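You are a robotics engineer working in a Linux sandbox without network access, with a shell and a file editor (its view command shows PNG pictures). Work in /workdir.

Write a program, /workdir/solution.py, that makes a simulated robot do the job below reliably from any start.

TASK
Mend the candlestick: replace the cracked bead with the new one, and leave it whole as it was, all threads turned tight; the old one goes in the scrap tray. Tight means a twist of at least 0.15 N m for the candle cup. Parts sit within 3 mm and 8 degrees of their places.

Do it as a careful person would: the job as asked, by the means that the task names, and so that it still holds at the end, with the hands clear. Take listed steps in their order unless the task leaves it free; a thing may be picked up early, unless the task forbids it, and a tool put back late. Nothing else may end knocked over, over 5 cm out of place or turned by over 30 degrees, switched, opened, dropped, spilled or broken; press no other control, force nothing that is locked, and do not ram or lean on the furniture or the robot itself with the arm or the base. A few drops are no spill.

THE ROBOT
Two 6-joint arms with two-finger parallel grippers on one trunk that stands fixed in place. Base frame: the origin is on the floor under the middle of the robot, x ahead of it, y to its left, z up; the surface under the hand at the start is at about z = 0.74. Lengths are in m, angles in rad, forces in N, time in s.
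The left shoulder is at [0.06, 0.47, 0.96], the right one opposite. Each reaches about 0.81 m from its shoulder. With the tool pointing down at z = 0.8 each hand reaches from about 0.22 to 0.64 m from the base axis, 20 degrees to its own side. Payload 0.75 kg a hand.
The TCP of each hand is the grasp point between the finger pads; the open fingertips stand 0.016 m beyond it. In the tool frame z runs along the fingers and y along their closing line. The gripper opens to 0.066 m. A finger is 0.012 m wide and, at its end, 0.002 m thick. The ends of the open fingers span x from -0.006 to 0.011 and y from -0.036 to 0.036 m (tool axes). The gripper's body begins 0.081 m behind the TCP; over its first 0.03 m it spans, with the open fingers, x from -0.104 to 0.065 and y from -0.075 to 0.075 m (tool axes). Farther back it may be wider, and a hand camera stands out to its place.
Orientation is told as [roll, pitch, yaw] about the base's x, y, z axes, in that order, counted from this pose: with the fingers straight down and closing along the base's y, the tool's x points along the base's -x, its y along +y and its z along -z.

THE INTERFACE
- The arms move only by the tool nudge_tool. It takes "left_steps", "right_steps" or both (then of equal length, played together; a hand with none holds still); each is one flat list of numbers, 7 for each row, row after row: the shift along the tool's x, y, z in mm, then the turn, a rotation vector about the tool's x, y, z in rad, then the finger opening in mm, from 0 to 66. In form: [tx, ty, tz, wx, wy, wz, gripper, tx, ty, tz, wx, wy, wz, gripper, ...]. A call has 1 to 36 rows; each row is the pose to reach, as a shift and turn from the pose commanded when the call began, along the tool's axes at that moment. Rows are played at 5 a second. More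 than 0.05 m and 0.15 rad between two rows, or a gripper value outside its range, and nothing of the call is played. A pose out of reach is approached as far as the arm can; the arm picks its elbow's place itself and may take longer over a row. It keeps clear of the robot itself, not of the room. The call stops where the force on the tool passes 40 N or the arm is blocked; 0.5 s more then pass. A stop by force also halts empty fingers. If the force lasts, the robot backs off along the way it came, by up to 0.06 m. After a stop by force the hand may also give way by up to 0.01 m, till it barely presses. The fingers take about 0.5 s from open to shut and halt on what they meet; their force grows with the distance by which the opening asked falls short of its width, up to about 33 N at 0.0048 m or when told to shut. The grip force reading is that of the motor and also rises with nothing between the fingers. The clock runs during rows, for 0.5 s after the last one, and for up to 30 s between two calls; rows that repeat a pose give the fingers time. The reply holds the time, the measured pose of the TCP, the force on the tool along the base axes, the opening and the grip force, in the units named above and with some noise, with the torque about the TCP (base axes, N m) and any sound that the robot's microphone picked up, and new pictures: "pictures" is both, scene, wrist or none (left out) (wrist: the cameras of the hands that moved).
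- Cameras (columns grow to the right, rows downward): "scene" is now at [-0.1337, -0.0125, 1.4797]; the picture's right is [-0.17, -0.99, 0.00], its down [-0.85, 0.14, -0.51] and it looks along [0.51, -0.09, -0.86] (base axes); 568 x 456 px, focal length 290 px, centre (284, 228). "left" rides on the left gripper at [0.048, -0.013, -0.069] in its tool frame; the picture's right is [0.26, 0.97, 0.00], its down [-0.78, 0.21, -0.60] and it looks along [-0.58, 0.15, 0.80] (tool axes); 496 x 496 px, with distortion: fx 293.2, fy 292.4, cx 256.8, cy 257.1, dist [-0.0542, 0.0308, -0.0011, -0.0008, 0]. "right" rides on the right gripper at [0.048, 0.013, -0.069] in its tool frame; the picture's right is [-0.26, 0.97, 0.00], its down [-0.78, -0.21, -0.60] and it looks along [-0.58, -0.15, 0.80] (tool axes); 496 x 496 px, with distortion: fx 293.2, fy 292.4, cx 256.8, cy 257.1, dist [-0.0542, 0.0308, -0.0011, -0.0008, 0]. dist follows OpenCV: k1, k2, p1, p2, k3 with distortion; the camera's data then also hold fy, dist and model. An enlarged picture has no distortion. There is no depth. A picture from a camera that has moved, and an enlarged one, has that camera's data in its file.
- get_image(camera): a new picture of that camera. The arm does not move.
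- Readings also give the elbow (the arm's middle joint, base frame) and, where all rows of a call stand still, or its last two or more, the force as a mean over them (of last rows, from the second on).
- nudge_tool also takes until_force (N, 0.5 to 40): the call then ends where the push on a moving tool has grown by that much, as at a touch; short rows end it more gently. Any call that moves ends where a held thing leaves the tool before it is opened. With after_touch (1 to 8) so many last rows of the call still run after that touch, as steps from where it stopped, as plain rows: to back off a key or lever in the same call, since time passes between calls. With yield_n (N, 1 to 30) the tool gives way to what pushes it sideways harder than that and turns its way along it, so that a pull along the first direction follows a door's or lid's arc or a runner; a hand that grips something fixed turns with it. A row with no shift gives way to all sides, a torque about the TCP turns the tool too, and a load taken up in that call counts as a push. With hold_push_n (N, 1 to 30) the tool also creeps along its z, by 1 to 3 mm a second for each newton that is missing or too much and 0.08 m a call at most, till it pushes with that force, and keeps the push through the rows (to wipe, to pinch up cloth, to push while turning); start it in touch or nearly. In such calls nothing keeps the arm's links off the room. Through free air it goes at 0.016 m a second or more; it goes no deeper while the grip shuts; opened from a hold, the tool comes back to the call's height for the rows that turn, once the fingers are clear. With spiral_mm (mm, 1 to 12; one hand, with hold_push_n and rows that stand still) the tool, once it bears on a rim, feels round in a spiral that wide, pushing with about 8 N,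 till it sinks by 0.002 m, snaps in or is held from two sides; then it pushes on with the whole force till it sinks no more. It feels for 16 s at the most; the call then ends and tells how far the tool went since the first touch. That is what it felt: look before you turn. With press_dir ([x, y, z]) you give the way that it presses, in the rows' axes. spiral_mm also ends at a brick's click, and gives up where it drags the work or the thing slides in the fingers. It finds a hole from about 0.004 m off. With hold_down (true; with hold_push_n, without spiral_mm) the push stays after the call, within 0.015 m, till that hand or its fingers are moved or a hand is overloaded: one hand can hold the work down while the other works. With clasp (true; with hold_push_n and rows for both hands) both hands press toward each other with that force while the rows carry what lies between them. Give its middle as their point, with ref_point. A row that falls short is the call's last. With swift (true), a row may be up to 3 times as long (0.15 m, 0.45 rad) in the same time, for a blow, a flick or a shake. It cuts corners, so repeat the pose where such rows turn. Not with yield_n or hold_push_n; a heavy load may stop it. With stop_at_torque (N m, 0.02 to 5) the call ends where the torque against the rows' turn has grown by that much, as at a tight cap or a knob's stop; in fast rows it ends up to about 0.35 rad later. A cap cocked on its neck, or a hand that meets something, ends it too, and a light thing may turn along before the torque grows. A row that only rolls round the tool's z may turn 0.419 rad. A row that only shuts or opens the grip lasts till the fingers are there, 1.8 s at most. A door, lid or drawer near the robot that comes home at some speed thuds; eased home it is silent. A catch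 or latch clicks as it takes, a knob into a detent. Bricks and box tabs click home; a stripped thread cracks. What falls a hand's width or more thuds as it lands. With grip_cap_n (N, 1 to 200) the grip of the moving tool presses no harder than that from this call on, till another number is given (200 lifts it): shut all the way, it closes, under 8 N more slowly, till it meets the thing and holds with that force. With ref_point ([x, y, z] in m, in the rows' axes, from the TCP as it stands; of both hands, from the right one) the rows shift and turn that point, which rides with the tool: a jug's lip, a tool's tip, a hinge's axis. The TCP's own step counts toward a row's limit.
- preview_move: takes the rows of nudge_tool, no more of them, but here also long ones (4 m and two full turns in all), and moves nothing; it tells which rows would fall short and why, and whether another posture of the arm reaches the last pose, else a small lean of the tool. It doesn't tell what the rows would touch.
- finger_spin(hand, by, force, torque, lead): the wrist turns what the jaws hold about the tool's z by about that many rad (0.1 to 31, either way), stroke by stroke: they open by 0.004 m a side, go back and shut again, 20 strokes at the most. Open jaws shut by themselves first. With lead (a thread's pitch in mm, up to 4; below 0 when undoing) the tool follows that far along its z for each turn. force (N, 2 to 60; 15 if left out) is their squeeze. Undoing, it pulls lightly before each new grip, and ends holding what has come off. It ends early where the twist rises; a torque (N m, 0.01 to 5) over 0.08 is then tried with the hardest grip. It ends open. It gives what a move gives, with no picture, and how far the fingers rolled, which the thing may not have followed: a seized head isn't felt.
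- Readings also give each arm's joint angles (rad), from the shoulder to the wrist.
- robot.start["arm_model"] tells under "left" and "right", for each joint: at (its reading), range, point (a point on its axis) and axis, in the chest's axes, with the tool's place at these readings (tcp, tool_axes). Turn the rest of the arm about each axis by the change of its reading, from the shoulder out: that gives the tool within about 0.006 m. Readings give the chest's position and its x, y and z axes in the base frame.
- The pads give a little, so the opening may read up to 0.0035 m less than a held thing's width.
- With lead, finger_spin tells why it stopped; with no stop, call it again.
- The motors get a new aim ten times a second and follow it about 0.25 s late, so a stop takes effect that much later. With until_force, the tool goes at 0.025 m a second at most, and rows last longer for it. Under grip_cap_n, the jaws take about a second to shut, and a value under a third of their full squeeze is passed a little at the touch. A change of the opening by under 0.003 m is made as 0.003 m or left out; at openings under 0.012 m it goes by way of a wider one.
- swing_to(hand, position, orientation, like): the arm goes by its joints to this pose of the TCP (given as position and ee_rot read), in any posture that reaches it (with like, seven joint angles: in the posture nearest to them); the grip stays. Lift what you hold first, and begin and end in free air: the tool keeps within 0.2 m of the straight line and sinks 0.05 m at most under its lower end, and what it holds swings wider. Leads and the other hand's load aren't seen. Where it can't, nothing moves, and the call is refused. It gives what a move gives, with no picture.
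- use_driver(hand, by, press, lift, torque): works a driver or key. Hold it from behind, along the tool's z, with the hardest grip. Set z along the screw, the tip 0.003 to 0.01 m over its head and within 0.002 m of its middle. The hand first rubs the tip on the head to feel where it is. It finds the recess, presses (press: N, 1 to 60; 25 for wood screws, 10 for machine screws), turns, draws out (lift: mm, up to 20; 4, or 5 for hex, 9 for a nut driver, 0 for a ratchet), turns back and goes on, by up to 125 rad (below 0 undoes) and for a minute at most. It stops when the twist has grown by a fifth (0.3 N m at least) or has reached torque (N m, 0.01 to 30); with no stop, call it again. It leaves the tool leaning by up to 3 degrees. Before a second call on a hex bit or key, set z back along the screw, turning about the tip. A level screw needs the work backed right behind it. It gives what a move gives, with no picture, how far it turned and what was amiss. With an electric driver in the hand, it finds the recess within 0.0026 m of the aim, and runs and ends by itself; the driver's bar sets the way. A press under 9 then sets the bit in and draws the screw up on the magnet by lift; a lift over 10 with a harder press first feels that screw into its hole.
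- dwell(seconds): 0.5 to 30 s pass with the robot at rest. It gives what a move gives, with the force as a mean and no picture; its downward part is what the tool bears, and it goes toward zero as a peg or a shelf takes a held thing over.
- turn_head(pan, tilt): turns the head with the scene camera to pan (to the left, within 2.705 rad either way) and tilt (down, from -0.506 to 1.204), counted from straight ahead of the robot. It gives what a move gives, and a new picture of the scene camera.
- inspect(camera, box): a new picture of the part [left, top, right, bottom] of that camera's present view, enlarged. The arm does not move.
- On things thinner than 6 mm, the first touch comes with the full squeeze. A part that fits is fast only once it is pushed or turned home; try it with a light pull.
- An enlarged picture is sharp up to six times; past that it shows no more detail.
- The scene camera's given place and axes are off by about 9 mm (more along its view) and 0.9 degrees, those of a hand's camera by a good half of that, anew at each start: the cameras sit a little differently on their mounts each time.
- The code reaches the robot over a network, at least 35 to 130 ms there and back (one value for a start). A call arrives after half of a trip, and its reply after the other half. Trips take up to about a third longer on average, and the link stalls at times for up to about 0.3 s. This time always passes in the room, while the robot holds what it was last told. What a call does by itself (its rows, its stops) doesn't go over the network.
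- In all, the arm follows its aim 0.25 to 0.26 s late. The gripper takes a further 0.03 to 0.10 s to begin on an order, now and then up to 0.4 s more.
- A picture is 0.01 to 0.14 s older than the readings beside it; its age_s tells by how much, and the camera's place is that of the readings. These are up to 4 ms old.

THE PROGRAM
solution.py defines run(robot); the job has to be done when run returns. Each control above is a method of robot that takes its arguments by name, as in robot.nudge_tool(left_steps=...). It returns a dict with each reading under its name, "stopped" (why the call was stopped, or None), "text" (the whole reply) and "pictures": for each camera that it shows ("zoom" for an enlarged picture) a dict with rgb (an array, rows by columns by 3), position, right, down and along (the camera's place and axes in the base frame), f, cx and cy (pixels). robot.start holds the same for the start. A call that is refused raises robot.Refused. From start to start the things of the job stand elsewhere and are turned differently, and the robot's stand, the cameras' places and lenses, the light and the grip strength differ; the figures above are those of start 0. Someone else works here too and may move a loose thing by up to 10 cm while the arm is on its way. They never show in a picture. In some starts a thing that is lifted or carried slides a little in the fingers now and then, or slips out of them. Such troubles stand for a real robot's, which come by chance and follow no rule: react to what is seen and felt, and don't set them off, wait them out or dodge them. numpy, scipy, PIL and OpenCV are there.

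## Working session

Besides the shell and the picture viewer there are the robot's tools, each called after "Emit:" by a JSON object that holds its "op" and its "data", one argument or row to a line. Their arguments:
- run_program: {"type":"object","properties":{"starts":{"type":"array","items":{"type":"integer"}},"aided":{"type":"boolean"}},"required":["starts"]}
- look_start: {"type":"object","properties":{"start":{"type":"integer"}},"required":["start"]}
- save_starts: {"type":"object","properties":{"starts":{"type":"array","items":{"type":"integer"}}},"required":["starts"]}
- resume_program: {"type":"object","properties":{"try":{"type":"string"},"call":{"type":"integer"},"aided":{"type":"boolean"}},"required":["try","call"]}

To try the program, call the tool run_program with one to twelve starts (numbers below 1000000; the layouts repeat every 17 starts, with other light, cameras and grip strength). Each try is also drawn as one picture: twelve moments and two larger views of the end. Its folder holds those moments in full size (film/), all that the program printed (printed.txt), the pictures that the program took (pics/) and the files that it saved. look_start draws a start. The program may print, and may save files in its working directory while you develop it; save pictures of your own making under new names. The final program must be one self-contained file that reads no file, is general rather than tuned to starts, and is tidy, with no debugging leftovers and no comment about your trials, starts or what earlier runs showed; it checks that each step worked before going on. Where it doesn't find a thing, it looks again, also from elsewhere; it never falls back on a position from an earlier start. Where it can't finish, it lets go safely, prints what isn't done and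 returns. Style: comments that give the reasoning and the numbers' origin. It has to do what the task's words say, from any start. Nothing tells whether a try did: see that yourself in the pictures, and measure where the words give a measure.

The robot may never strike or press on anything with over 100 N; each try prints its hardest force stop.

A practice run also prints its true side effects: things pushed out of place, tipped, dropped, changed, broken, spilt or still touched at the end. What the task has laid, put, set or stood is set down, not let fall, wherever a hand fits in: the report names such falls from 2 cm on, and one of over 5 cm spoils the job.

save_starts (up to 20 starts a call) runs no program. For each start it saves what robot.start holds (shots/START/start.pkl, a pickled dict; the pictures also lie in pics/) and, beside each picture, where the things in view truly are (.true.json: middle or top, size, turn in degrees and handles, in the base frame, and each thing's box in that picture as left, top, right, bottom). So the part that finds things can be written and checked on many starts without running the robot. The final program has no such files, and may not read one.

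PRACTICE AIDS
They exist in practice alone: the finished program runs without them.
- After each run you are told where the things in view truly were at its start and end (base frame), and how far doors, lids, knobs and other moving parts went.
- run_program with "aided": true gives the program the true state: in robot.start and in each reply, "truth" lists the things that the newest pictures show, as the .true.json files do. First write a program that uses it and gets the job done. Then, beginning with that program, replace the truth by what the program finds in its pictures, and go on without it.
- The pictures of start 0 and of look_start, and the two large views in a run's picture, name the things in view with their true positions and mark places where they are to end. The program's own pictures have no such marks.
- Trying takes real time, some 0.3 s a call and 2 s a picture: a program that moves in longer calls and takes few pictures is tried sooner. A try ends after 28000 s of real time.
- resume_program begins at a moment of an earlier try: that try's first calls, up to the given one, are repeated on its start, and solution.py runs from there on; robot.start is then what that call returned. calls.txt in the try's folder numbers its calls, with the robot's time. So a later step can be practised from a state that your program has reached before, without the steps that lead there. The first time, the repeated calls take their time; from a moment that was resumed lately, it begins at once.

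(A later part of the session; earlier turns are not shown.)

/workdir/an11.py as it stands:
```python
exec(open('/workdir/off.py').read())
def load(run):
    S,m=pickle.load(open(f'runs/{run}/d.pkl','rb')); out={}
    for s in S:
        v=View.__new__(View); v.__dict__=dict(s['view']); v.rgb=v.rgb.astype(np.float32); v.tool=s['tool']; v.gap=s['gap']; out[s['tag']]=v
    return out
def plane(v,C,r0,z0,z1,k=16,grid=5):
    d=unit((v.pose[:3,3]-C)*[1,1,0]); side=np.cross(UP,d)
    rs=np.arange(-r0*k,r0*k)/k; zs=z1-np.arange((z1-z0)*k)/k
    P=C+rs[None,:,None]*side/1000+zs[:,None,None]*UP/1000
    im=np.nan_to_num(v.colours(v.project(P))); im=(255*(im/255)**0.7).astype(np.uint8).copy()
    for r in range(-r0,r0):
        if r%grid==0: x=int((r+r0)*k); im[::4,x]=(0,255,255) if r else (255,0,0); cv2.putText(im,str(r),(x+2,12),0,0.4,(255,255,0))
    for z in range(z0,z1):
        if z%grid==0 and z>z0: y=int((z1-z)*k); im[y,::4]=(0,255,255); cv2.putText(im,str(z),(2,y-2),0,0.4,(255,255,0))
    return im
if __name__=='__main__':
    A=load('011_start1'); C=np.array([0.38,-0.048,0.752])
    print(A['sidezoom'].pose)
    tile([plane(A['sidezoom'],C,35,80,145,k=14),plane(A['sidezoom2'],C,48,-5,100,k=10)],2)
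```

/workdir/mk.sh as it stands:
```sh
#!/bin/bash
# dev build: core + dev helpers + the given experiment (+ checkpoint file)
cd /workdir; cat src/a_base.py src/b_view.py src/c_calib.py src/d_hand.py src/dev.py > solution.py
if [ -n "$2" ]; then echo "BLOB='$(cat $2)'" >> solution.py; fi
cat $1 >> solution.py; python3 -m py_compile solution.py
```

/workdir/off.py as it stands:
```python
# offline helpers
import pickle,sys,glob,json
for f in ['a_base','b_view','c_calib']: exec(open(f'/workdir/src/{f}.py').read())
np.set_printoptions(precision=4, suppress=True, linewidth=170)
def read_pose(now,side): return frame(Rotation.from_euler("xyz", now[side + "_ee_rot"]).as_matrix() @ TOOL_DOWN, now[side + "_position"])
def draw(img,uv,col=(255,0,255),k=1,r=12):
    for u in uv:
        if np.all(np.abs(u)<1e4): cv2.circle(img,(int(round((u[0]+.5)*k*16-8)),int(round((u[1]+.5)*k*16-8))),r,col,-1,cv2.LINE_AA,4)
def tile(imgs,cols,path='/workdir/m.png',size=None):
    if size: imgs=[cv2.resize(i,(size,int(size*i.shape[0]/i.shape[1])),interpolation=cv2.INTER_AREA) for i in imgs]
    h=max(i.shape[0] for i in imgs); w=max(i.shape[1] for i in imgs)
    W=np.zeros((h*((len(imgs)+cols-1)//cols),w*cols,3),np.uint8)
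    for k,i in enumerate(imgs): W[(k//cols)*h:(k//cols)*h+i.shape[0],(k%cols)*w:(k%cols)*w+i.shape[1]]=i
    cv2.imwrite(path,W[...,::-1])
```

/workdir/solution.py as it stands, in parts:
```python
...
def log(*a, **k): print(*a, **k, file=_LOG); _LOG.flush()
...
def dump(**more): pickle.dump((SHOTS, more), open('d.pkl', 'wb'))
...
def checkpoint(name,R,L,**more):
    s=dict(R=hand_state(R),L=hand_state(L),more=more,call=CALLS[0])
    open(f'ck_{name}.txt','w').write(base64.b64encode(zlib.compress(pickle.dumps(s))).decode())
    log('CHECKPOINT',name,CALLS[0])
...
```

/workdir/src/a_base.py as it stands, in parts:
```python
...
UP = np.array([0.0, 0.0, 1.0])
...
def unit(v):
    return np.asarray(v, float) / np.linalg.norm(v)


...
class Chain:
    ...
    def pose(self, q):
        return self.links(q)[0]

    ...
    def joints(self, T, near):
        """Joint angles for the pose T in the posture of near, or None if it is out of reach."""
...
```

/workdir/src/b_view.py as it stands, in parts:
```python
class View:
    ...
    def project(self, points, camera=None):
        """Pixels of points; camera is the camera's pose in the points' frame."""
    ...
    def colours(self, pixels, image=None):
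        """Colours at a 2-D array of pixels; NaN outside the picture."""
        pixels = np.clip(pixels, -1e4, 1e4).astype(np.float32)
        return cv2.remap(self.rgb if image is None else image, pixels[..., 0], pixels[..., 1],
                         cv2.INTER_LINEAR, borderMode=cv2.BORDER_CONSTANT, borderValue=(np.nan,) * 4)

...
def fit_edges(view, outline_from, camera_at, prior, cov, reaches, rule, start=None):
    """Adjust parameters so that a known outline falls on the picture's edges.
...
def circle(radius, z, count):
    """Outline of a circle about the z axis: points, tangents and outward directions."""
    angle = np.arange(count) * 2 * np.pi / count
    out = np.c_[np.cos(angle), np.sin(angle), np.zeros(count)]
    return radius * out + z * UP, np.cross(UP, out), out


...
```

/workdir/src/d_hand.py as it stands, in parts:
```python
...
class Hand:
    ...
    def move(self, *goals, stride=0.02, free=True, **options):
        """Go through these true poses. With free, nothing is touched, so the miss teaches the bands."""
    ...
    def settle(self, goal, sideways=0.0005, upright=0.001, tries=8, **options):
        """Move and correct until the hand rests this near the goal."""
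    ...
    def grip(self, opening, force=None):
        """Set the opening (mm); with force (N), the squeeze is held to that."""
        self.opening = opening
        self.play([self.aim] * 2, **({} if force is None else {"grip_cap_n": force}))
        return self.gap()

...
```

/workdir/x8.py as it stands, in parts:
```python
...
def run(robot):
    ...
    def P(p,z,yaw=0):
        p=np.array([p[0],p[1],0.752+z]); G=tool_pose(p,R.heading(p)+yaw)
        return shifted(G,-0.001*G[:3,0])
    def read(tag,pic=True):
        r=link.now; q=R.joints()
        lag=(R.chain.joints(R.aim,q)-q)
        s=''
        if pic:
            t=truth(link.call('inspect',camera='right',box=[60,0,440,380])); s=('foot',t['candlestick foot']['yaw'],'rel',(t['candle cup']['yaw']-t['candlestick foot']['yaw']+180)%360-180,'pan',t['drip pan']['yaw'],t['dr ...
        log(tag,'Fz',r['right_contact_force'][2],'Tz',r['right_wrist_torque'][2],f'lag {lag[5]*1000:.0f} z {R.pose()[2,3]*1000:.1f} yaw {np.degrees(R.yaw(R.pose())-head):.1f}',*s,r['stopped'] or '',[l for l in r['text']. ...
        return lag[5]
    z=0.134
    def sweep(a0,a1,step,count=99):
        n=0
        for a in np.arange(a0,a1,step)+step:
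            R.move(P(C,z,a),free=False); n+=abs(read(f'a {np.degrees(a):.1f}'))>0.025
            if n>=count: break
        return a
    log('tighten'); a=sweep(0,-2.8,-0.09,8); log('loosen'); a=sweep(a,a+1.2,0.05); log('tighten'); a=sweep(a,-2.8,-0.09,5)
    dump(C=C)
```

```bash
cd /workdir && cat $(ls -d runs/* | tail -1)/log.txt | cut -c1-220 | sed 's/np.float64//g'
```

```text
tighten
a -5.2 Fz -2.3 Tz 0.0 lag 10 z 885.5 yaw -4.6 foot -90.0 rel -5.0 pan -90.0 0.854 0.872  
a -10.3 Fz 0.6 Tz 0.02 lag 5 z 885.4 yaw -10.0 foot -90.0 rel -10.0 pan -90.0 0.854 0.872  
a -15.5 Fz -3.2 Tz 0.04 lag 4 z 885.4 yaw -15.3 foot -90.0 rel -15.0 pan -90.0 0.854 0.872  
a -20.6 Fz -2.0 Tz 0.02 lag 2 z 885.4 yaw -20.5 foot -90.0 rel -21.0 pan -90.0 0.854 0.872  
a -25.8 Fz -3.3 Tz 0.02 lag 1 z 885.4 yaw -25.7 foot -90.0 rel -26.0 pan -90.0 0.854 0.872  
a -30.9 Fz 0.4 Tz -0.03 lag 2 z 885.3 yaw -30.8 foot -90.0 rel -31.0 pan -90.0 0.854 0.872  
a -36.1 Fz 0.7 Tz 0.03 lag 10 z 885.4 yaw -35.5 foot -90.0 rel -35.0 pan -90.0 0.854 0.872  
a -41.3 Fz -1.3 Tz 0.04 lag 4 z 885.3 yaw -41.0 foot -90.0 rel -41.0 pan -90.0 0.854 0.872  
a -46.4 Fz -1.3 Tz 0.05 lag 6 z 885.3 yaw -46.0 foot -90.0 rel -46.0 pan -90.0 0.854 0.872  
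a -51.6 Fz 1.0 Tz 0.07 lag 7 z 885.3 yaw -51.1 foot -90.0 rel -51.0 pan -90.0 0.854 0.872  
a -56.7 Fz -3.5 Tz 0.01 lag 5 z 885.4 yaw -56.4 foot -90.0 rel -56.0 pan -90.0 0.854 0.872  
a -61.9 Fz -0.6 Tz 0.05 lag 6 z 885.3 yaw -61.5 foot -90.0 rel -61.0 pan -90.0 0.854 0.872  
a -67.0 Fz -2.3 Tz 0.01 lag 2 z 885.3 yaw -66.8 foot -90.0 rel -67.0 pan -90.0 0.854 0.872  
a -72.2 Fz -1.5 Tz 0.05 lag 3 z 885.4 yaw -71.9 foot -90.0 rel -72.0 pan -90.0 0.854 0.872  
a -77.3 Fz -0.3 Tz 0.03 lag 7 z 885.4 yaw -76.9 foot -90.0 rel -77.0 pan -90.0 0.854 0.872  
a -82.5 Fz -1.4 Tz 0.04 lag 7 z 885.3 yaw -82.0 foot -90.0 rel -82.0 pan -90.0 0.854 0.872  
a -87.7 Fz -3.2 Tz 0.08 lag 2 z 885.4 yaw -87.4 foot -90.0 rel -87.0 pan -90.0 0.854 0.872  
a -92.8 Fz -1.5 Tz 0.02 lag 3 z 885.4 yaw -92.5 foot -90.0 rel -92.0 pan -90.0 0.854 0.872  
a -98.0 Fz -0.1 Tz 0.02 lag 7 z 885.4 yaw -97.4 foot -90.0 rel -97.0 pan -90.0 0.854 0.872  
a -103.1 Fz -0.7 Tz 0.07 lag 1 z 885.3 yaw -103.0 foot -90.0 rel -103.0 pan -90.0 0.854 0.872  
a -108.3 Fz 0.2 Tz 0.02 lag 3 z 885.3 yaw -108.1 foot -90.0 rel -108.0 pan -90.0 0.854 0.872  
a -113.4 Fz -3.4 Tz 0.03 lag 3 z 885.4 yaw -113.2 foot -90.0 rel -113.0 pan -90.0 0.854 0.872  
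a -118.6 Fz -3.4 Tz 0.03 lag 1 z 885.4 yaw -118.4 foot -90.0 rel -118.0 pan -90.0 0.854 0.872  
a -123.8 Fz -1.2 Tz -0.01 lag 7 z 885.4 yaw -123.3 foot -90.0 rel -123.0 pan -90.0 0.854 0.872  
a -128.9 Fz -0.3 Tz 0.07 lag 9 z 885.4 yaw -128.3 foot -90.0 rel -128.0 pan -90.0 0.854 0.872  
a -134.1 Fz 1.7 Tz 0.05 lag 4 z 885.2 yaw -133.8 foot -90.0 rel -134.0 pan -90.0 0.854 0.872  
a -139.2 Fz -3.6 Tz 0.02 lag 8 z 885.3 yaw -138.8 foot -91.0 rel -138.0 pan -90.0 0.854 0.872  
a -144.4 Fz -3.0 Tz 0.05 lag 6 z 885.5 yaw -144.0 foot -91.0 rel -143.0 pan -91.0 0.854 0.872  
a -149.5 Fz -1.5 Tz -0.01 lag 1 z 885.3 yaw -149.5 foot -91.0 rel -148.0 pan -91.0 0.854 0.872  
a -154.7 Fz -1.6 Tz 0.03 lag 10 z 885.3 yaw -154.2 foot -91.0 rel -153.0 pan -91.0 0.854 0.872  
a -159.9 Fz -1.0 Tz 0.0 lag 8 z 885.4 yaw -159.4 foot -91.0 rel -158.0 pan -91.0 0.854 0.872  
a -165.0 Fz 0.1 Tz 0.03 lag 9 z 885.4 yaw -164.5 foot -91.0 rel -163.0 pan -91.0 0.854 0.872  
loosen
a -162.1 Fz -1.3 Tz -0.03 lag -8 z 885.4 yaw -162.5 foot -91.0 rel -161.0 pan -91.0 0.854 0.872  
a -159.3 Fz -0.3 Tz -0.05 lag -7 z 885.3 yaw -159.6 foot -91.0 rel -158.0 pan -91.0 0.854 0.872  
a -156.4 Fz 0.3 Tz -0.02 lag -3 z 885.3 yaw -156.5 foot -91.0 rel -155.0 pan -91.0 0.854 0.872  
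a -153.6 Fz -0.1 Tz -0.01 lag -2 z 885.4 yaw -153.6 foot -91.0 rel -152.0 pan -91.0 0.854 0.872  
a -150.7 Fz 0.0 Tz -0.02 lag -11 z 885.4 yaw -151.2 foot -91.0 rel -150.0 pan -91.0 0.854 0.872  
a -147.8 Fz 0.1 Tz -0.04 lag -6 z 885.3 yaw -148.1 foot -91.0 rel -147.0 pan -91.0 0.854 0.872  
a -145.0 Fz -0.2 Tz -0.05 lag -10 z 885.4 yaw -145.4 foot -91.0 rel -144.0 pan -91.0 0.854 0.872  
a -142.1 Fz 0.0 Tz -0.02 lag -9 z 885.4 yaw -142.5 foot -91.0 rel -141.0 pan -91.0 0.854 0.872  
a -139.2 Fz -0.5 Tz -0.04 lag -5 z 885.5 yaw -139.4 foot -91.0 rel -138.0 pan -91.0 0.854 0.872  
a -136.4 Fz -2.0 Tz 0.03 lag -5 z 885.5 yaw -136.5 foot -91.0 rel -135.0 pan -91.0 0.854 0.872  
a -133.5 Fz -0.5 Tz -0.03 lag -8 z 885.4 yaw -133.9 foot -91.0 rel -133.0 pan -91.0 0.854 0.872  
a -130.6 Fz -0.3 Tz -0.04 lag -4 z 885.4 yaw -130.7 foot -91.0 rel -129.0 pan -91.0 0.854 0.872  
a -127.8 Fz 0.0 Tz -0.05 lag -6 z 885.4 yaw -128.0 foot -91.0 rel -127.0 pan -91.0 0.854 0.872  
a -124.9 Fz 0.5 Tz -0.06 lag -6 z 885.4 yaw -125.1 foot -91.0 rel -124.0 pan -91.0 0.854 0.872  
a -122.0 Fz -0.8 Tz -0.04 lag -9 z 885.5 yaw -122.4 foot -91.0 rel -121.0 pan -91.0 0.854 0.872  
a -119.2 Fz -1.9 Tz -0.03 lag -5 z 885.5 yaw -119.3 foot -91.0 rel -118.0 pan -91.0 0.854 0.872  
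a -116.3 Fz -0.9 Tz -0.02 lag -2 z 885.5 yaw -116.3 foot -91.0 rel -115.0 pan -91.0 0.854 0.872  
a -113.4 Fz 0.3 Tz 0.0 lag -1 z 885.5 yaw -113.4 foot -91.0 rel -112.0 pan -91.0 0.854 0.872  
a -110.6 Fz -0.3 Tz -0.06 lag -6 z 885.5 yaw -110.8 foot -91.0 rel -110.0 pan -91.0 0.854 0.872  
a -107.7 Fz 0.6 Tz -0.05 lag -7 z 885.5 yaw -108.0 foot -91.0 rel -107.0 pan -91.0 0.854 0.872  
a -104.9 Fz 0.5 Tz -0.01 lag -7 z 885.5 yaw -105.1 foot -91.0 rel -104.0 pan -91.0 0.854 0.872  
a -102.0 Fz 0.3 Tz 0.01 lag -6 z 885.5 yaw -102.2 foot -91.0 rel -101.0 pan -91.0 0.854 0.872  
a -99.1 Fz -1.5 Tz -0.03 lag -3 z 885.5 yaw -99.1 foot -91.0 rel -98.0 pan -91.0 0.854 0.872  
a -96.3 Fz -0.2 Tz -0.01 lag -7 z 885.5 yaw -96.5 foot -91.0 rel -95.0 pan -91.0 0.854 0.872  
tighten
a -101.4 Fz -2.7 Tz -0.01 lag 1 z 885.5 yaw -101.3 foot -91.0 rel -100.0 pan -91.0 0.854 0.872  
a -106.6 Fz 0.7 Tz 0.03 lag 2 z 885.5 yaw -106.4 foot -91.0 rel -105.0 pan -91.0 0.854 0.872  
a -111.7 Fz -0.1 Tz 0.01 lag 6 z 885.5 yaw -111.3 foot -91.0 rel -110.0 pan -91.0 0.854 0.872  
a -116.9 Fz -0.4 Tz 0.09 lag 4 z 885.5 yaw -116.6 foot -91.0 rel -115.0 pan -91.0 0.854 0.872  
a -122.0 Fz 0.0 Tz -0.03 lag 1 z 885.5 yaw -121.9 foot -91.0 rel -121.0 pan -91.0 0.854 0.872  
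a -127.2 Fz 1.2 Tz -0.02 lag 3 z 885.5 yaw -127.0 foot -91.0 rel -126.0 pan -91.0 0.854 0.872  
a -132.4 Fz 0.0 Tz 0.01 lag 1 z 885.5 yaw -132.2 foot -91.0 rel -131.0 pan -91.0 0.854 0.872  
a -137.5 Fz -0.2 Tz 0.0 lag 2 z 885.4 yaw -137.3 foot -91.0 rel -136.0 pan -91.0 0.854 0.872  
a -142.7 Fz 1.8 Tz 0.02 lag 5 z 885.4 yaw -142.3 foot -91.0 rel -141.0 pan -91.0 0.854 0.872  
a -147.8 Fz 0.4 Tz 0.0 lag 1 z 885.4 yaw -147.7 foot -91.0 rel -146.0 pan -91.0 0.854 0.872  
a -153.0 Fz 0.6 Tz 0.06 lag 7 z 885.4 yaw -152.5 foot -91.0 rel -151.0 pan -91.0 0.854 0.872  
a -158.1 Fz -0.7 Tz 0.06 lag 9 z 885.4 yaw -157.6 foot -91.0 rel -156.0 pan -91.0 0.854 0.872  
a -163.3 Fz -0.3 Tz 0.05 lag 7 z 885.4 yaw -162.9 foot -91.0 rel -161.0 pan -91.0 0.854 0.872  
```

```bash
cd /workdir && python3 - <<'EOF'
s=open('x8.py').read()
i=s.index("    def sweep")
s=s[:i]+"""    def sweep(a0,a1,step,count=99):
        n=0; k=0
        for a in np.arange(a0,a1,step)+step:
            R.move(P(C,z,a),free=False); k+=1
            big=abs((R.chain.joints(R.aim,R.joints())-R.joints())[5])>0.013
            n+=abs(read(f'a {np.degrees(a):.1f}',big or k%5==0))>0.022
            if n>=count: return a,True
        return a,False
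    R.move(P(C,z-0.0005,-2.0),free=False); read('pre')
    for stroke in range(3):
        R.grip(40); R.settle(P(C,z,2.4)); R.grip(0,200)
        log('tighten'); a,hit=sweep(2.4,-2.4,-0.12,6)
        if hit: break
    checkpoint('seated',R,L,C=C,head=head,a=a)
    log('loosen'); a,_=sweep(a,a+0.6,0.04); log('tighten'); a,_=sweep(a,a-1.2,-0.06,8)
    dump(C=C)
"""
open('x8.py','w').write(s)
EOF
./mk.sh x8.py runs/018_start1/ck_held.txt
```

```text
(no output)
```

Emit:
{"op": "resume_program", "data": {
  "try": "runs/018_start1",
  "call": 51,
  "aided": true
}}

```text
start 1: the program ran to its end; ended at 181 s after 88 calls; force stops 0; side effects: candle foot is still touched; candle sconce is still touched; picture: runs/020_start1/film.png
truly, at the start (base frame, m): silver stem middle [0.38, -0.048, 0.791], turned -90.0 degrees; gilt collar middle [0.38, -0.048, 0.81], turned -90.0 degrees; new bead middle [0.388, 0.09, 0.765], turned 30.0 degrees; drip pan middle [0.38, -0.048, 0.855], turned -90.0 degrees; candle cup middle [0.38, -0.048, 0.873], turned -90.0 degrees; cracked bead middle [0.38, -0.048, 0.828], turned -90.0 degrees; candle scrap top [0.44, -0.228, 0.756], turned -90.0 degrees; candlestick foot middle [0.38, -0.048, 0.808], turned -90.0 degrees; repair board middle [0.38, -0.048, 0.75], turned -90.0 degrees; scrap tray middle [0.44, -0.228, 0.766], turned -90.0 degrees
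truly, at the end (base frame, m): silver stem middle [0.381, -0.046, 0.79], turned -90.0 degrees; gilt collar middle [0.382, -0.046, 0.809], turned -90.0 degrees; new bead middle [0.388, 0.091, 0.765], turned 30.0 degrees; drip pan middle [0.382, -0.046, 0.854], turned -90.0 degrees; candle cup middle [0.382, -0.046, 0.872], turned 64.0 degrees; cracked bead middle [0.382, -0.046, 0.827], turned -90.0 degrees; candle scrap top [0.44, -0.227, 0.756], turned -90.0 degrees; candlestick foot middle [0.382, -0.046, 0.808], turned -90.0 degrees; repair board middle [0.38, -0.047, 0.75], turned -90.0 degrees; scrap tray middle [0.44, -0.227, 0.766], turned -90.0 degrees; candlestick leaflet middle [0.734, -0.16, 0.873], turned -105.0 degrees
```

```bash
cd /workdir && cat $(ls -d runs/* | tail -1)/log.txt | cut -c1-220 | sed 's/np.float64//g' | awk '/foot/ || /en$/ || /CHECK/'
```

```text
pre Fz -6.6 Tz -0.02 lag 4 z 885.2 yaw -114.2 foot -90.0 rel -114.0 pan -90.0 0.854 0.872  
tighten
a 103.1 Fz -0.9 Tz 0.03 lag 5 z 885.9 yaw 103.5 foot -90.0 rel -148.0 pan -90.0 0.854 0.872  
a 68.8 Fz 0.6 Tz 0.0 lag 4 z 885.8 yaw 69.0 foot -90.0 rel 177.0 pan -90.0 0.854 0.872  
a 41.3 Fz 0.3 Tz 0.09 lag 14 z 885.7 yaw 42.1 foot -90.0 rel 153.0 pan -90.0 0.854 0.871  
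a 34.4 Fz 0.6 Tz 0.19 lag 25 z 885.9 yaw 35.9 foot -90.0 rel 153.0 pan -91.0 0.854 0.871  
a 27.5 Fz 0.6 Tz 0.2 lag 25 z 886.1 yaw 29.1 foot -91.0 rel 154.0 pan -91.0 0.854 0.871  
a 20.6 Fz 3.3 Tz 0.19 lag 28 z 885.8 yaw 22.3 foot -91.0 rel 154.0 pan -91.0 0.854 0.871  
a 13.8 Fz -0.8 Tz 0.31 lag 40 z 885.7 yaw 16.1 foot -91.0 rel 154.0 pan -91.0 0.854 0.871  
a 6.9 Fz 0.9 Tz 0.22 lag 26 z 885.8 yaw 8.4 foot -91.0 rel 154.0 pan -91.0 0.854 0.871  
a -0.0 Fz 4.3 Tz 0.4 lag 41 z 885.8 yaw 2.5 foot -91.0 rel 154.0 pan -91.0 0.854 0.872  
CHECKPOINT seated 89
loosen
a 11.5 Fz 2.4 Tz -0.05 lag -2 z 885.8 yaw 11.4 foot -90.0 rel 161.0 pan -90.0 0.854 0.872  
a 22.9 Fz 4.2 Tz 0.01 lag -1 z 886.1 yaw 22.7 foot -90.0 rel 172.0 pan -90.0 0.854 0.872  
a 34.4 Fz -0.1 Tz -0.05 lag -6 z 885.9 yaw 33.8 foot -89.0 rel -178.0 pan -89.0 0.854 0.872  
tighten
a 17.2 Fz -2.8 Tz 0.01 lag 7 z 885.8 yaw 17.4 foot -89.0 rel 166.0 pan -89.0 0.854 0.871  
a 3.4 Fz 0.5 Tz 0.24 lag 24 z 885.9 yaw 4.8 foot -89.0 rel 153.0 pan -90.0 0.854 0.871  
a -0.0 Fz -1.4 Tz 0.31 lag 36 z 885.9 yaw 2.1 foot -90.0 rel 154.0 pan -90.0 0.854 0.871  
a -3.4 Fz 3.6 Tz 0.18 lag 22 z 885.7 yaw -2.0 foot -90.0 rel 154.0 pan -90.0 0.854 0.872  
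a -6.9 Fz 2.4 Tz 0.25 lag 27 z 885.8 yaw -5.2 foot -90.0 rel 154.0 pan -90.0 0.854 0.872  
a -10.3 Fz 7.0 Tz 0.1 lag 15 z 885.9 yaw -9.3 foot -90.0 rel 154.0 pan -90.0 0.854 0.872  
a -13.8 Fz 4.1 Tz 0.12 lag 20 z 886.0 yaw -12.4 foot -90.0 rel 154.0 pan -90.0 0.854 0.872  
a -17.2 Fz 2.9 Tz 0.14 lag 12 z 885.9 yaw -16.3 foot -90.0 rel 154.0 pan -90.0 0.854 0.872  
a -20.6 Fz 2.0 Tz 0.15 lag 21 z 885.8 yaw -19.1 foot -90.0 rel 154.0 pan -90.0 0.854 0.872  
a -24.1 Fz 3.1 Tz 0.09 lag 20 z 885.8 yaw -22.6 foot -90.0 rel 154.0 pan -90.0 0.854 0.872  
a -27.5 Fz 4.2 Tz 0.14 lag 15 z 885.9 yaw -26.2 foot -90.0 rel 154.0 pan -90.0 0.854 0.872  
a -34.4 Fz 1.4 Tz 0.07 lag 6 z 885.6 yaw -33.5 foot -90.0 rel 154.0 pan -90.0 0.854 0.872  
```

```bash
cd /workdir && grep -A7 loosen runs/020_start1/log.txt | cut -c1-120; grep -B8 -m1 "a 41.3" runs/020_start1/log.txt | cut -c1-120; python3 - <<'EOF'
import pickle
st=pickle.load(open('/workdir/shots/1/start.pkl','rb')); print([k for k in st]); print(st['text'][-900:])
EOF
```

```text
loosen
a 2.3 Fz 7.7 Tz 0.14 lag 4 z 885.8 yaw 2.6  
a 4.6 Fz 4.3 Tz 0.0 lag -2 z 885.8 yaw 4.6  
a 6.9 Fz 2.4 Tz 0.04 lag -2 z 885.8 yaw 6.8  
a 9.2 Fz 4.6 Tz -0.04 lag -4 z 885.8 yaw 9.0  
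a 11.5 Fz 2.4 Tz -0.05 lag -2 z 885.8 yaw 11.4 foot -90.0 rel 161.0 pan -90.0 0.854 0.872  
a 13.8 Fz -0.3 Tz -0.04 lag 0 z 885.9 yaw 13.8  
a 16.0 Fz 3.6 Tz -0.03 lag 1 z 885.9 yaw 16.0  
a 96.3 Fz -2.5 Tz 0.0 lag 2 z 886.0 yaw 96.4  
a 89.4 Fz -1.6 Tz 0.02 lag 3 z 886.0 yaw 89.6  
a 82.5 Fz 0.4 Tz 0.03 lag 0 z 885.9 yaw 82.6  
a 75.6 Fz 0.9 Tz 0.02 lag 5 z 885.9 yaw 76.0  
a 68.8 Fz 0.6 Tz 0.0 lag 4 z 885.8 yaw 69.0 foot -90.0 rel 177.0 pan -90.0 0.854 0.872  
a 61.9 Fz -2.7 Tz 0.06 lag 9 z 885.8 yaw 62.4  
a 55.0 Fz 0.7 Tz -0.06 lag 1 z 885.8 yaw 55.1  
a 48.1 Fz -0.3 Tz 0.06 lag 5 z 885.8 yaw 48.5  
a 41.3 Fz 0.3 Tz 0.09 lag 14 z 885.7 yaw 42.1 foot -90.0 rel 153.0 pan -90.0 0.854 0.871  
['stopped', 'text', 't', 'left_position', 'left_ee_rot', 'left_contact_force', 'left_wrist_torque', 'left_finger_gap', 'left_grasp_force', 'left_joint angles', 'left_elbow', 'right_position', 'right_ee_rot', 'right_contact_force', 'right_wrist_torque', 'right_finger_gap', 'right_grasp_force', 'right_joint angles', 'right_elbow', 'chest position', 'chest axes', 'head pan, tilt', 'pictures', 'arm_model']
t: 0.0
left_position: [0.3401, 0.0938, 0.9888]
left_ee_rot: [0.014, 0.01, -0.005]
left_contact_force: [0.5, -1.1, -0.6]
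left_wrist_torque: [0.02, 0.02, 0.0]
left_finger_gap: 0.066
left_grasp_force: 0.1
left_joint angles: [0.93, 0.407, 0.0, 1.243, 0.0, 1.51, 0.925]
left_elbow: [0.1628, 0.3312, 1.2121]
right_position: [0.2913, -0.1994, 1.106]
right_ee_rot: [-0.009, 0.009, 0.003]
right_contact_force: [-0.2, -0.2, 0.2]
right_wrist_torque: [0.03, 0.04, -0.01]
right_finger_gap: 0.066
right_grasp_force: 0.0
right_joint angles: [0.862, 0.009, 0.0, 1.407, 0.002, 1.738, 0.859]
right_elbow: [0.1, -0.4229, 1.2589]
chest position: [0.0001, 0.0, 0.9599]
chest axes: [[1.0, 0.0, 0.0], [0.0, 1.0, 0.0], [0.0, 0.0, 1.0]]
head pan, tilt: [-0.347, 0.876]
```

```bash
cd /workdir && cat > an12.py <<'EOF'
exec(open('/workdir/an11.py').read().split("if __name__")[0])
A=load('012_start1'); B=load('014_start1'); D=load('011_start1'); E=load('008_start1')
def fitc(v,c,r,z,reach=(12,6,3),rule=any_edge):
    res={}
    def cam(x):  # x,y,scale
        T=v.pose.copy(); T[:3,3]=(T[:3,3]-c-[x[0],x[1],z])/(1+x[2]); return T
    x,cov,met=fit_edges(v,lambda e:circle(r,0,120),cam,np.zeros(3),np.diag([0.001,0.001,0.03])**2,reach,rule)
    ray=unit(c+z*UP-v.pose[:3,3]); 
    print(f'   r {r*1000:.1f}->{r*(1+x[2])*1000:.2f} z {z*1000:.1f} xy {x[:2]*1000} met {met.mean():.2f} slope {ray[:2]/-ray[2]} dist {np.linalg.norm(c+z*UP-v.pose[:3,3]):.3f}')
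C=np.array([0.381,-0.0485,0.752])
for name,v,c,circles in [
 ('cup on rod',E['cupzoom'],np.array([0.38,-0.048,0.752+0.102]),[(14.5,38),(10.6,38),(10.6,18),(28,7),(26.8,7)]),
 ('cup parked',A['cup_parkedz'],np.array([0.310,-0.139,0.752]),[(14.5,38),(10.6,38)]),
 ('pan above',A['pan_above_Rz'],C+0.098*UP,[(28,11),(26.8,11),(26.8,6),(12,4),(4.5,4),(2,15)]),
 ('pan around',A['pan_around_Rz'],C+0.098*UP,[(28,11),(26.8,11),(26.8,6),(12,4),(4.5,4),(2,15)]),
 ('pan parked',A['pan_parkedz'],np.array([0.310,-0.199,0.752]),[(28,11),(26.8,11),(26.8,6),(12,4),(4.5,4),(3.5,3),(3.5,1)]),
 ('collar parked',A['collar_parkedz'],np.array([0.311,-0.258,0.752]),[(13.2,7.7),(4.5,9)]),
 ('rod',A['rod_Rz'],C,[(2,113),(42,3),(43,4),(38,6),(13,24)]),
 ('bead above',A['cracked_above_Rz'],C+0.063*UP,[(4.7,26),(2,50),(42,-60),(38,-57),(13,-39)]),
 ]:
    print(name)
    for r,z in circles: fitc(v,c,r/1000,z/1000)
def top(v,c,z,r0,k=12):
    g=np.arange(-r0*k,r0*k)/k/1000; P=c+z*UP+np.stack([*np.meshgrid(g,-g),0*g+0*g[:,None]],-1)
    im=np.nan_to_num(v.colours(v.project(P))); im=(255*(im/255)**0.7).astype(np.uint8).copy()
    for r in range(5,r0,5): cv2.circle(im,(r0*k,r0*k),r*k,(0,255,255),1)
    return im
tile([plane(B['new_overrod_Lz'],np.array([0.381,-0.047,0.752]),25,100,145,k=14),plane(A['pan_lifted_Lz'],np.array([0.381,-0.049,0.752]),32,105,140,k=14),plane(A['collar_lifted_Lz'],C,25,100,140,k=14),plane(A['cracked_above_Lz'],C,25,50,100,k=14)],2)
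EOF
python3 an12.py
```

```text
cup on rod
   r 14.5->15.14 z 38.0 xy [-0.2976 -0.0124] met 0.81 slope [ 0.4205 -0.2974] dist 0.115
   r 10.6->11.04 z 38.0 xy [-0.3   -0.012] met 0.82 slope [ 0.4205 -0.2974] dist 0.115
   r 10.6->10.52 z 18.0 xy [-1.1236  0.52  ] met 0.38 slope [ 0.3517 -0.2488] dist 0.133
   r 28.0->28.22 z 7.0 xy [-0.2822  0.0352] met 0.71 slope [ 0.3226 -0.2282] dist 0.143
   r 26.8->26.95 z 7.0 xy [-0.2811  0.0333] met 0.74 slope [ 0.3226 -0.2282] dist 0.143
cup parked
   r 14.5->15.04 z 38.0 xy [-1.0604 -0.7708] met 0.80 slope [0.3764 0.2783] dist 0.118
   r 10.6->10.96 z 38.0 xy [-1.0941 -0.8002] met 0.93 slope [0.3764 0.2783] dist 0.118
pan above
   r 28.0->28.28 z 11.0 xy [-0.3584  0.0874] met 0.98 slope [0.3234 0.2376] dist 0.139
   r 26.8->26.99 z 11.0 xy [-0.3692  0.0828] met 0.98 slope [0.3234 0.2376] dist 0.139
   r 26.8->26.60 z 6.0 xy [-0.919 -0.544] met 0.47 slope [0.3114 0.2287] dist 0.144
   r 12.0->12.12 z 4.0 xy [-0.3829  0.0717] met 0.90 slope [0.3068 0.2253] dist 0.145
   r 4.5->4.49 z 4.0 xy [-0.3741  0.0715] met 0.77 slope [0.3068 0.2253] dist 0.145
   r 2.0->2.12 z 15.0 xy [-0.4525  0.1942] met 0.72 slope [0.3338 0.2452] dist 0.135
pan around
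   r 28.0->27.71 z 11.0 xy [-0.1685 -0.4329] met 0.50 slope [0.4859 0.376 ] dist 0.098
   r 26.8->27.08 z 11.0 xy [-0.1706  0.2616] met 0.97 slope [0.4859 0.376 ] dist 0.098
   r 26.8->26.27 z 6.0 xy [-0.6807 -0.2618] met 0.62 slope [0.4584 0.3547] dist 0.102
   r 12.0->12.16 z 4.0 xy [-0.1704  0.2321] met 0.87 slope [0.4482 0.3468] dist 0.104
   r 4.5->4.29 z 4.0 xy [0.3819 0.6235] met 0.42 slope [0.4482 0.3468] dist 0.104
   r 2.0->2.03 z 15.0 xy [-0.407   0.1729] met 0.79 slope [0.5104 0.395 ] dist 0.094
pan parked
   r 28.0->28.06 z 11.0 xy [-0.2087 -0.5285] met 0.96 slope [0.305  0.2015] dist 0.145
   r 26.8->26.75 z 11.0 xy [-0.2116 -0.5518] met 1.00 slope [0.305  0.2015] dist 0.145
   r 26.8->25.98 z 6.0 xy [-0.454 -0.705] met 0.77 slope [0.2942 0.1944] dist 0.149
   r 12.0->12.03 z 4.0 xy [-0.2194 -0.5353] met 0.97 slope [0.29   0.1917] dist 0.151
   r 4.5->4.45 z 4.0 xy [-0.1983 -0.5346] met 1.00 slope [0.29   0.1917] dist 0.151
   r 3.5->3.67 z 3.0 xy [-0.1475  0.4333] met 0.32 slope [0.288  0.1903] dist 0.152
   r 3.5->3.76 z 1.0 xy [-0.0627 -0.1943] met 0.58 slope [0.2841 0.1877] dist 0.154
collar parked
   r 13.2->13.06 z 7.7 xy [-0.9302 -0.4236] met 0.30 slope [0.3247 0.1582] dist 0.148
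   r 4.5->4.46 z 9.0 xy [-0.902  -0.4794] met 0.93 slope [0.3277 0.1596] dist 0.147
rod
   r 2.0->2.10 z 113.0 xy [-0.4188  0.0075] met 0.68 slope [0.3831 0.2604] dist 0.124
   r 42.0->42.11 z 3.0 xy [0.1255 0.101 ] met 0.50 slope [0.1939 0.1318] dist 0.229
   r 43.0->42.91 z 4.0 xy [-1.0585  0.441 ] met 0.51 slope [0.1948 0.1324] dist 0.228
   r 38.0->38.16 z 6.0 xy [-0.3059 -0.0503] met 0.61 slope [0.1966 0.1336] dist 0.226
   r 13.0->13.05 z 24.0 xy [-0.4637 -0.0704] met 0.65 slope [0.2141 0.1455] dist 0.208
bead above
   r 4.7->4.52 z 26.0 xy [-0.362   0.0729] met 0.78 slope [0.2801 0.2103] dist 0.158
   r 2.0->2.13 z 50.0 xy [-0.3776  0.1113] met 0.58 slope [0.3336 0.2505] dist 0.136
   r 42.0->42.11 z -60.0 xy [0.3101 0.2403] met 0.36 slope [0.1778 0.1335] dist 0.241
   r 38.0->38.16 z -57.0 xy [-0.2817 -0.0143] met 0.49 slope [0.1801 0.1352] dist 0.238
   r 13.0->13.08 z -39.0 xy [-0.3852 -0.0185] met 0.53 slope [0.1952 0.1466] dist 0.221
```

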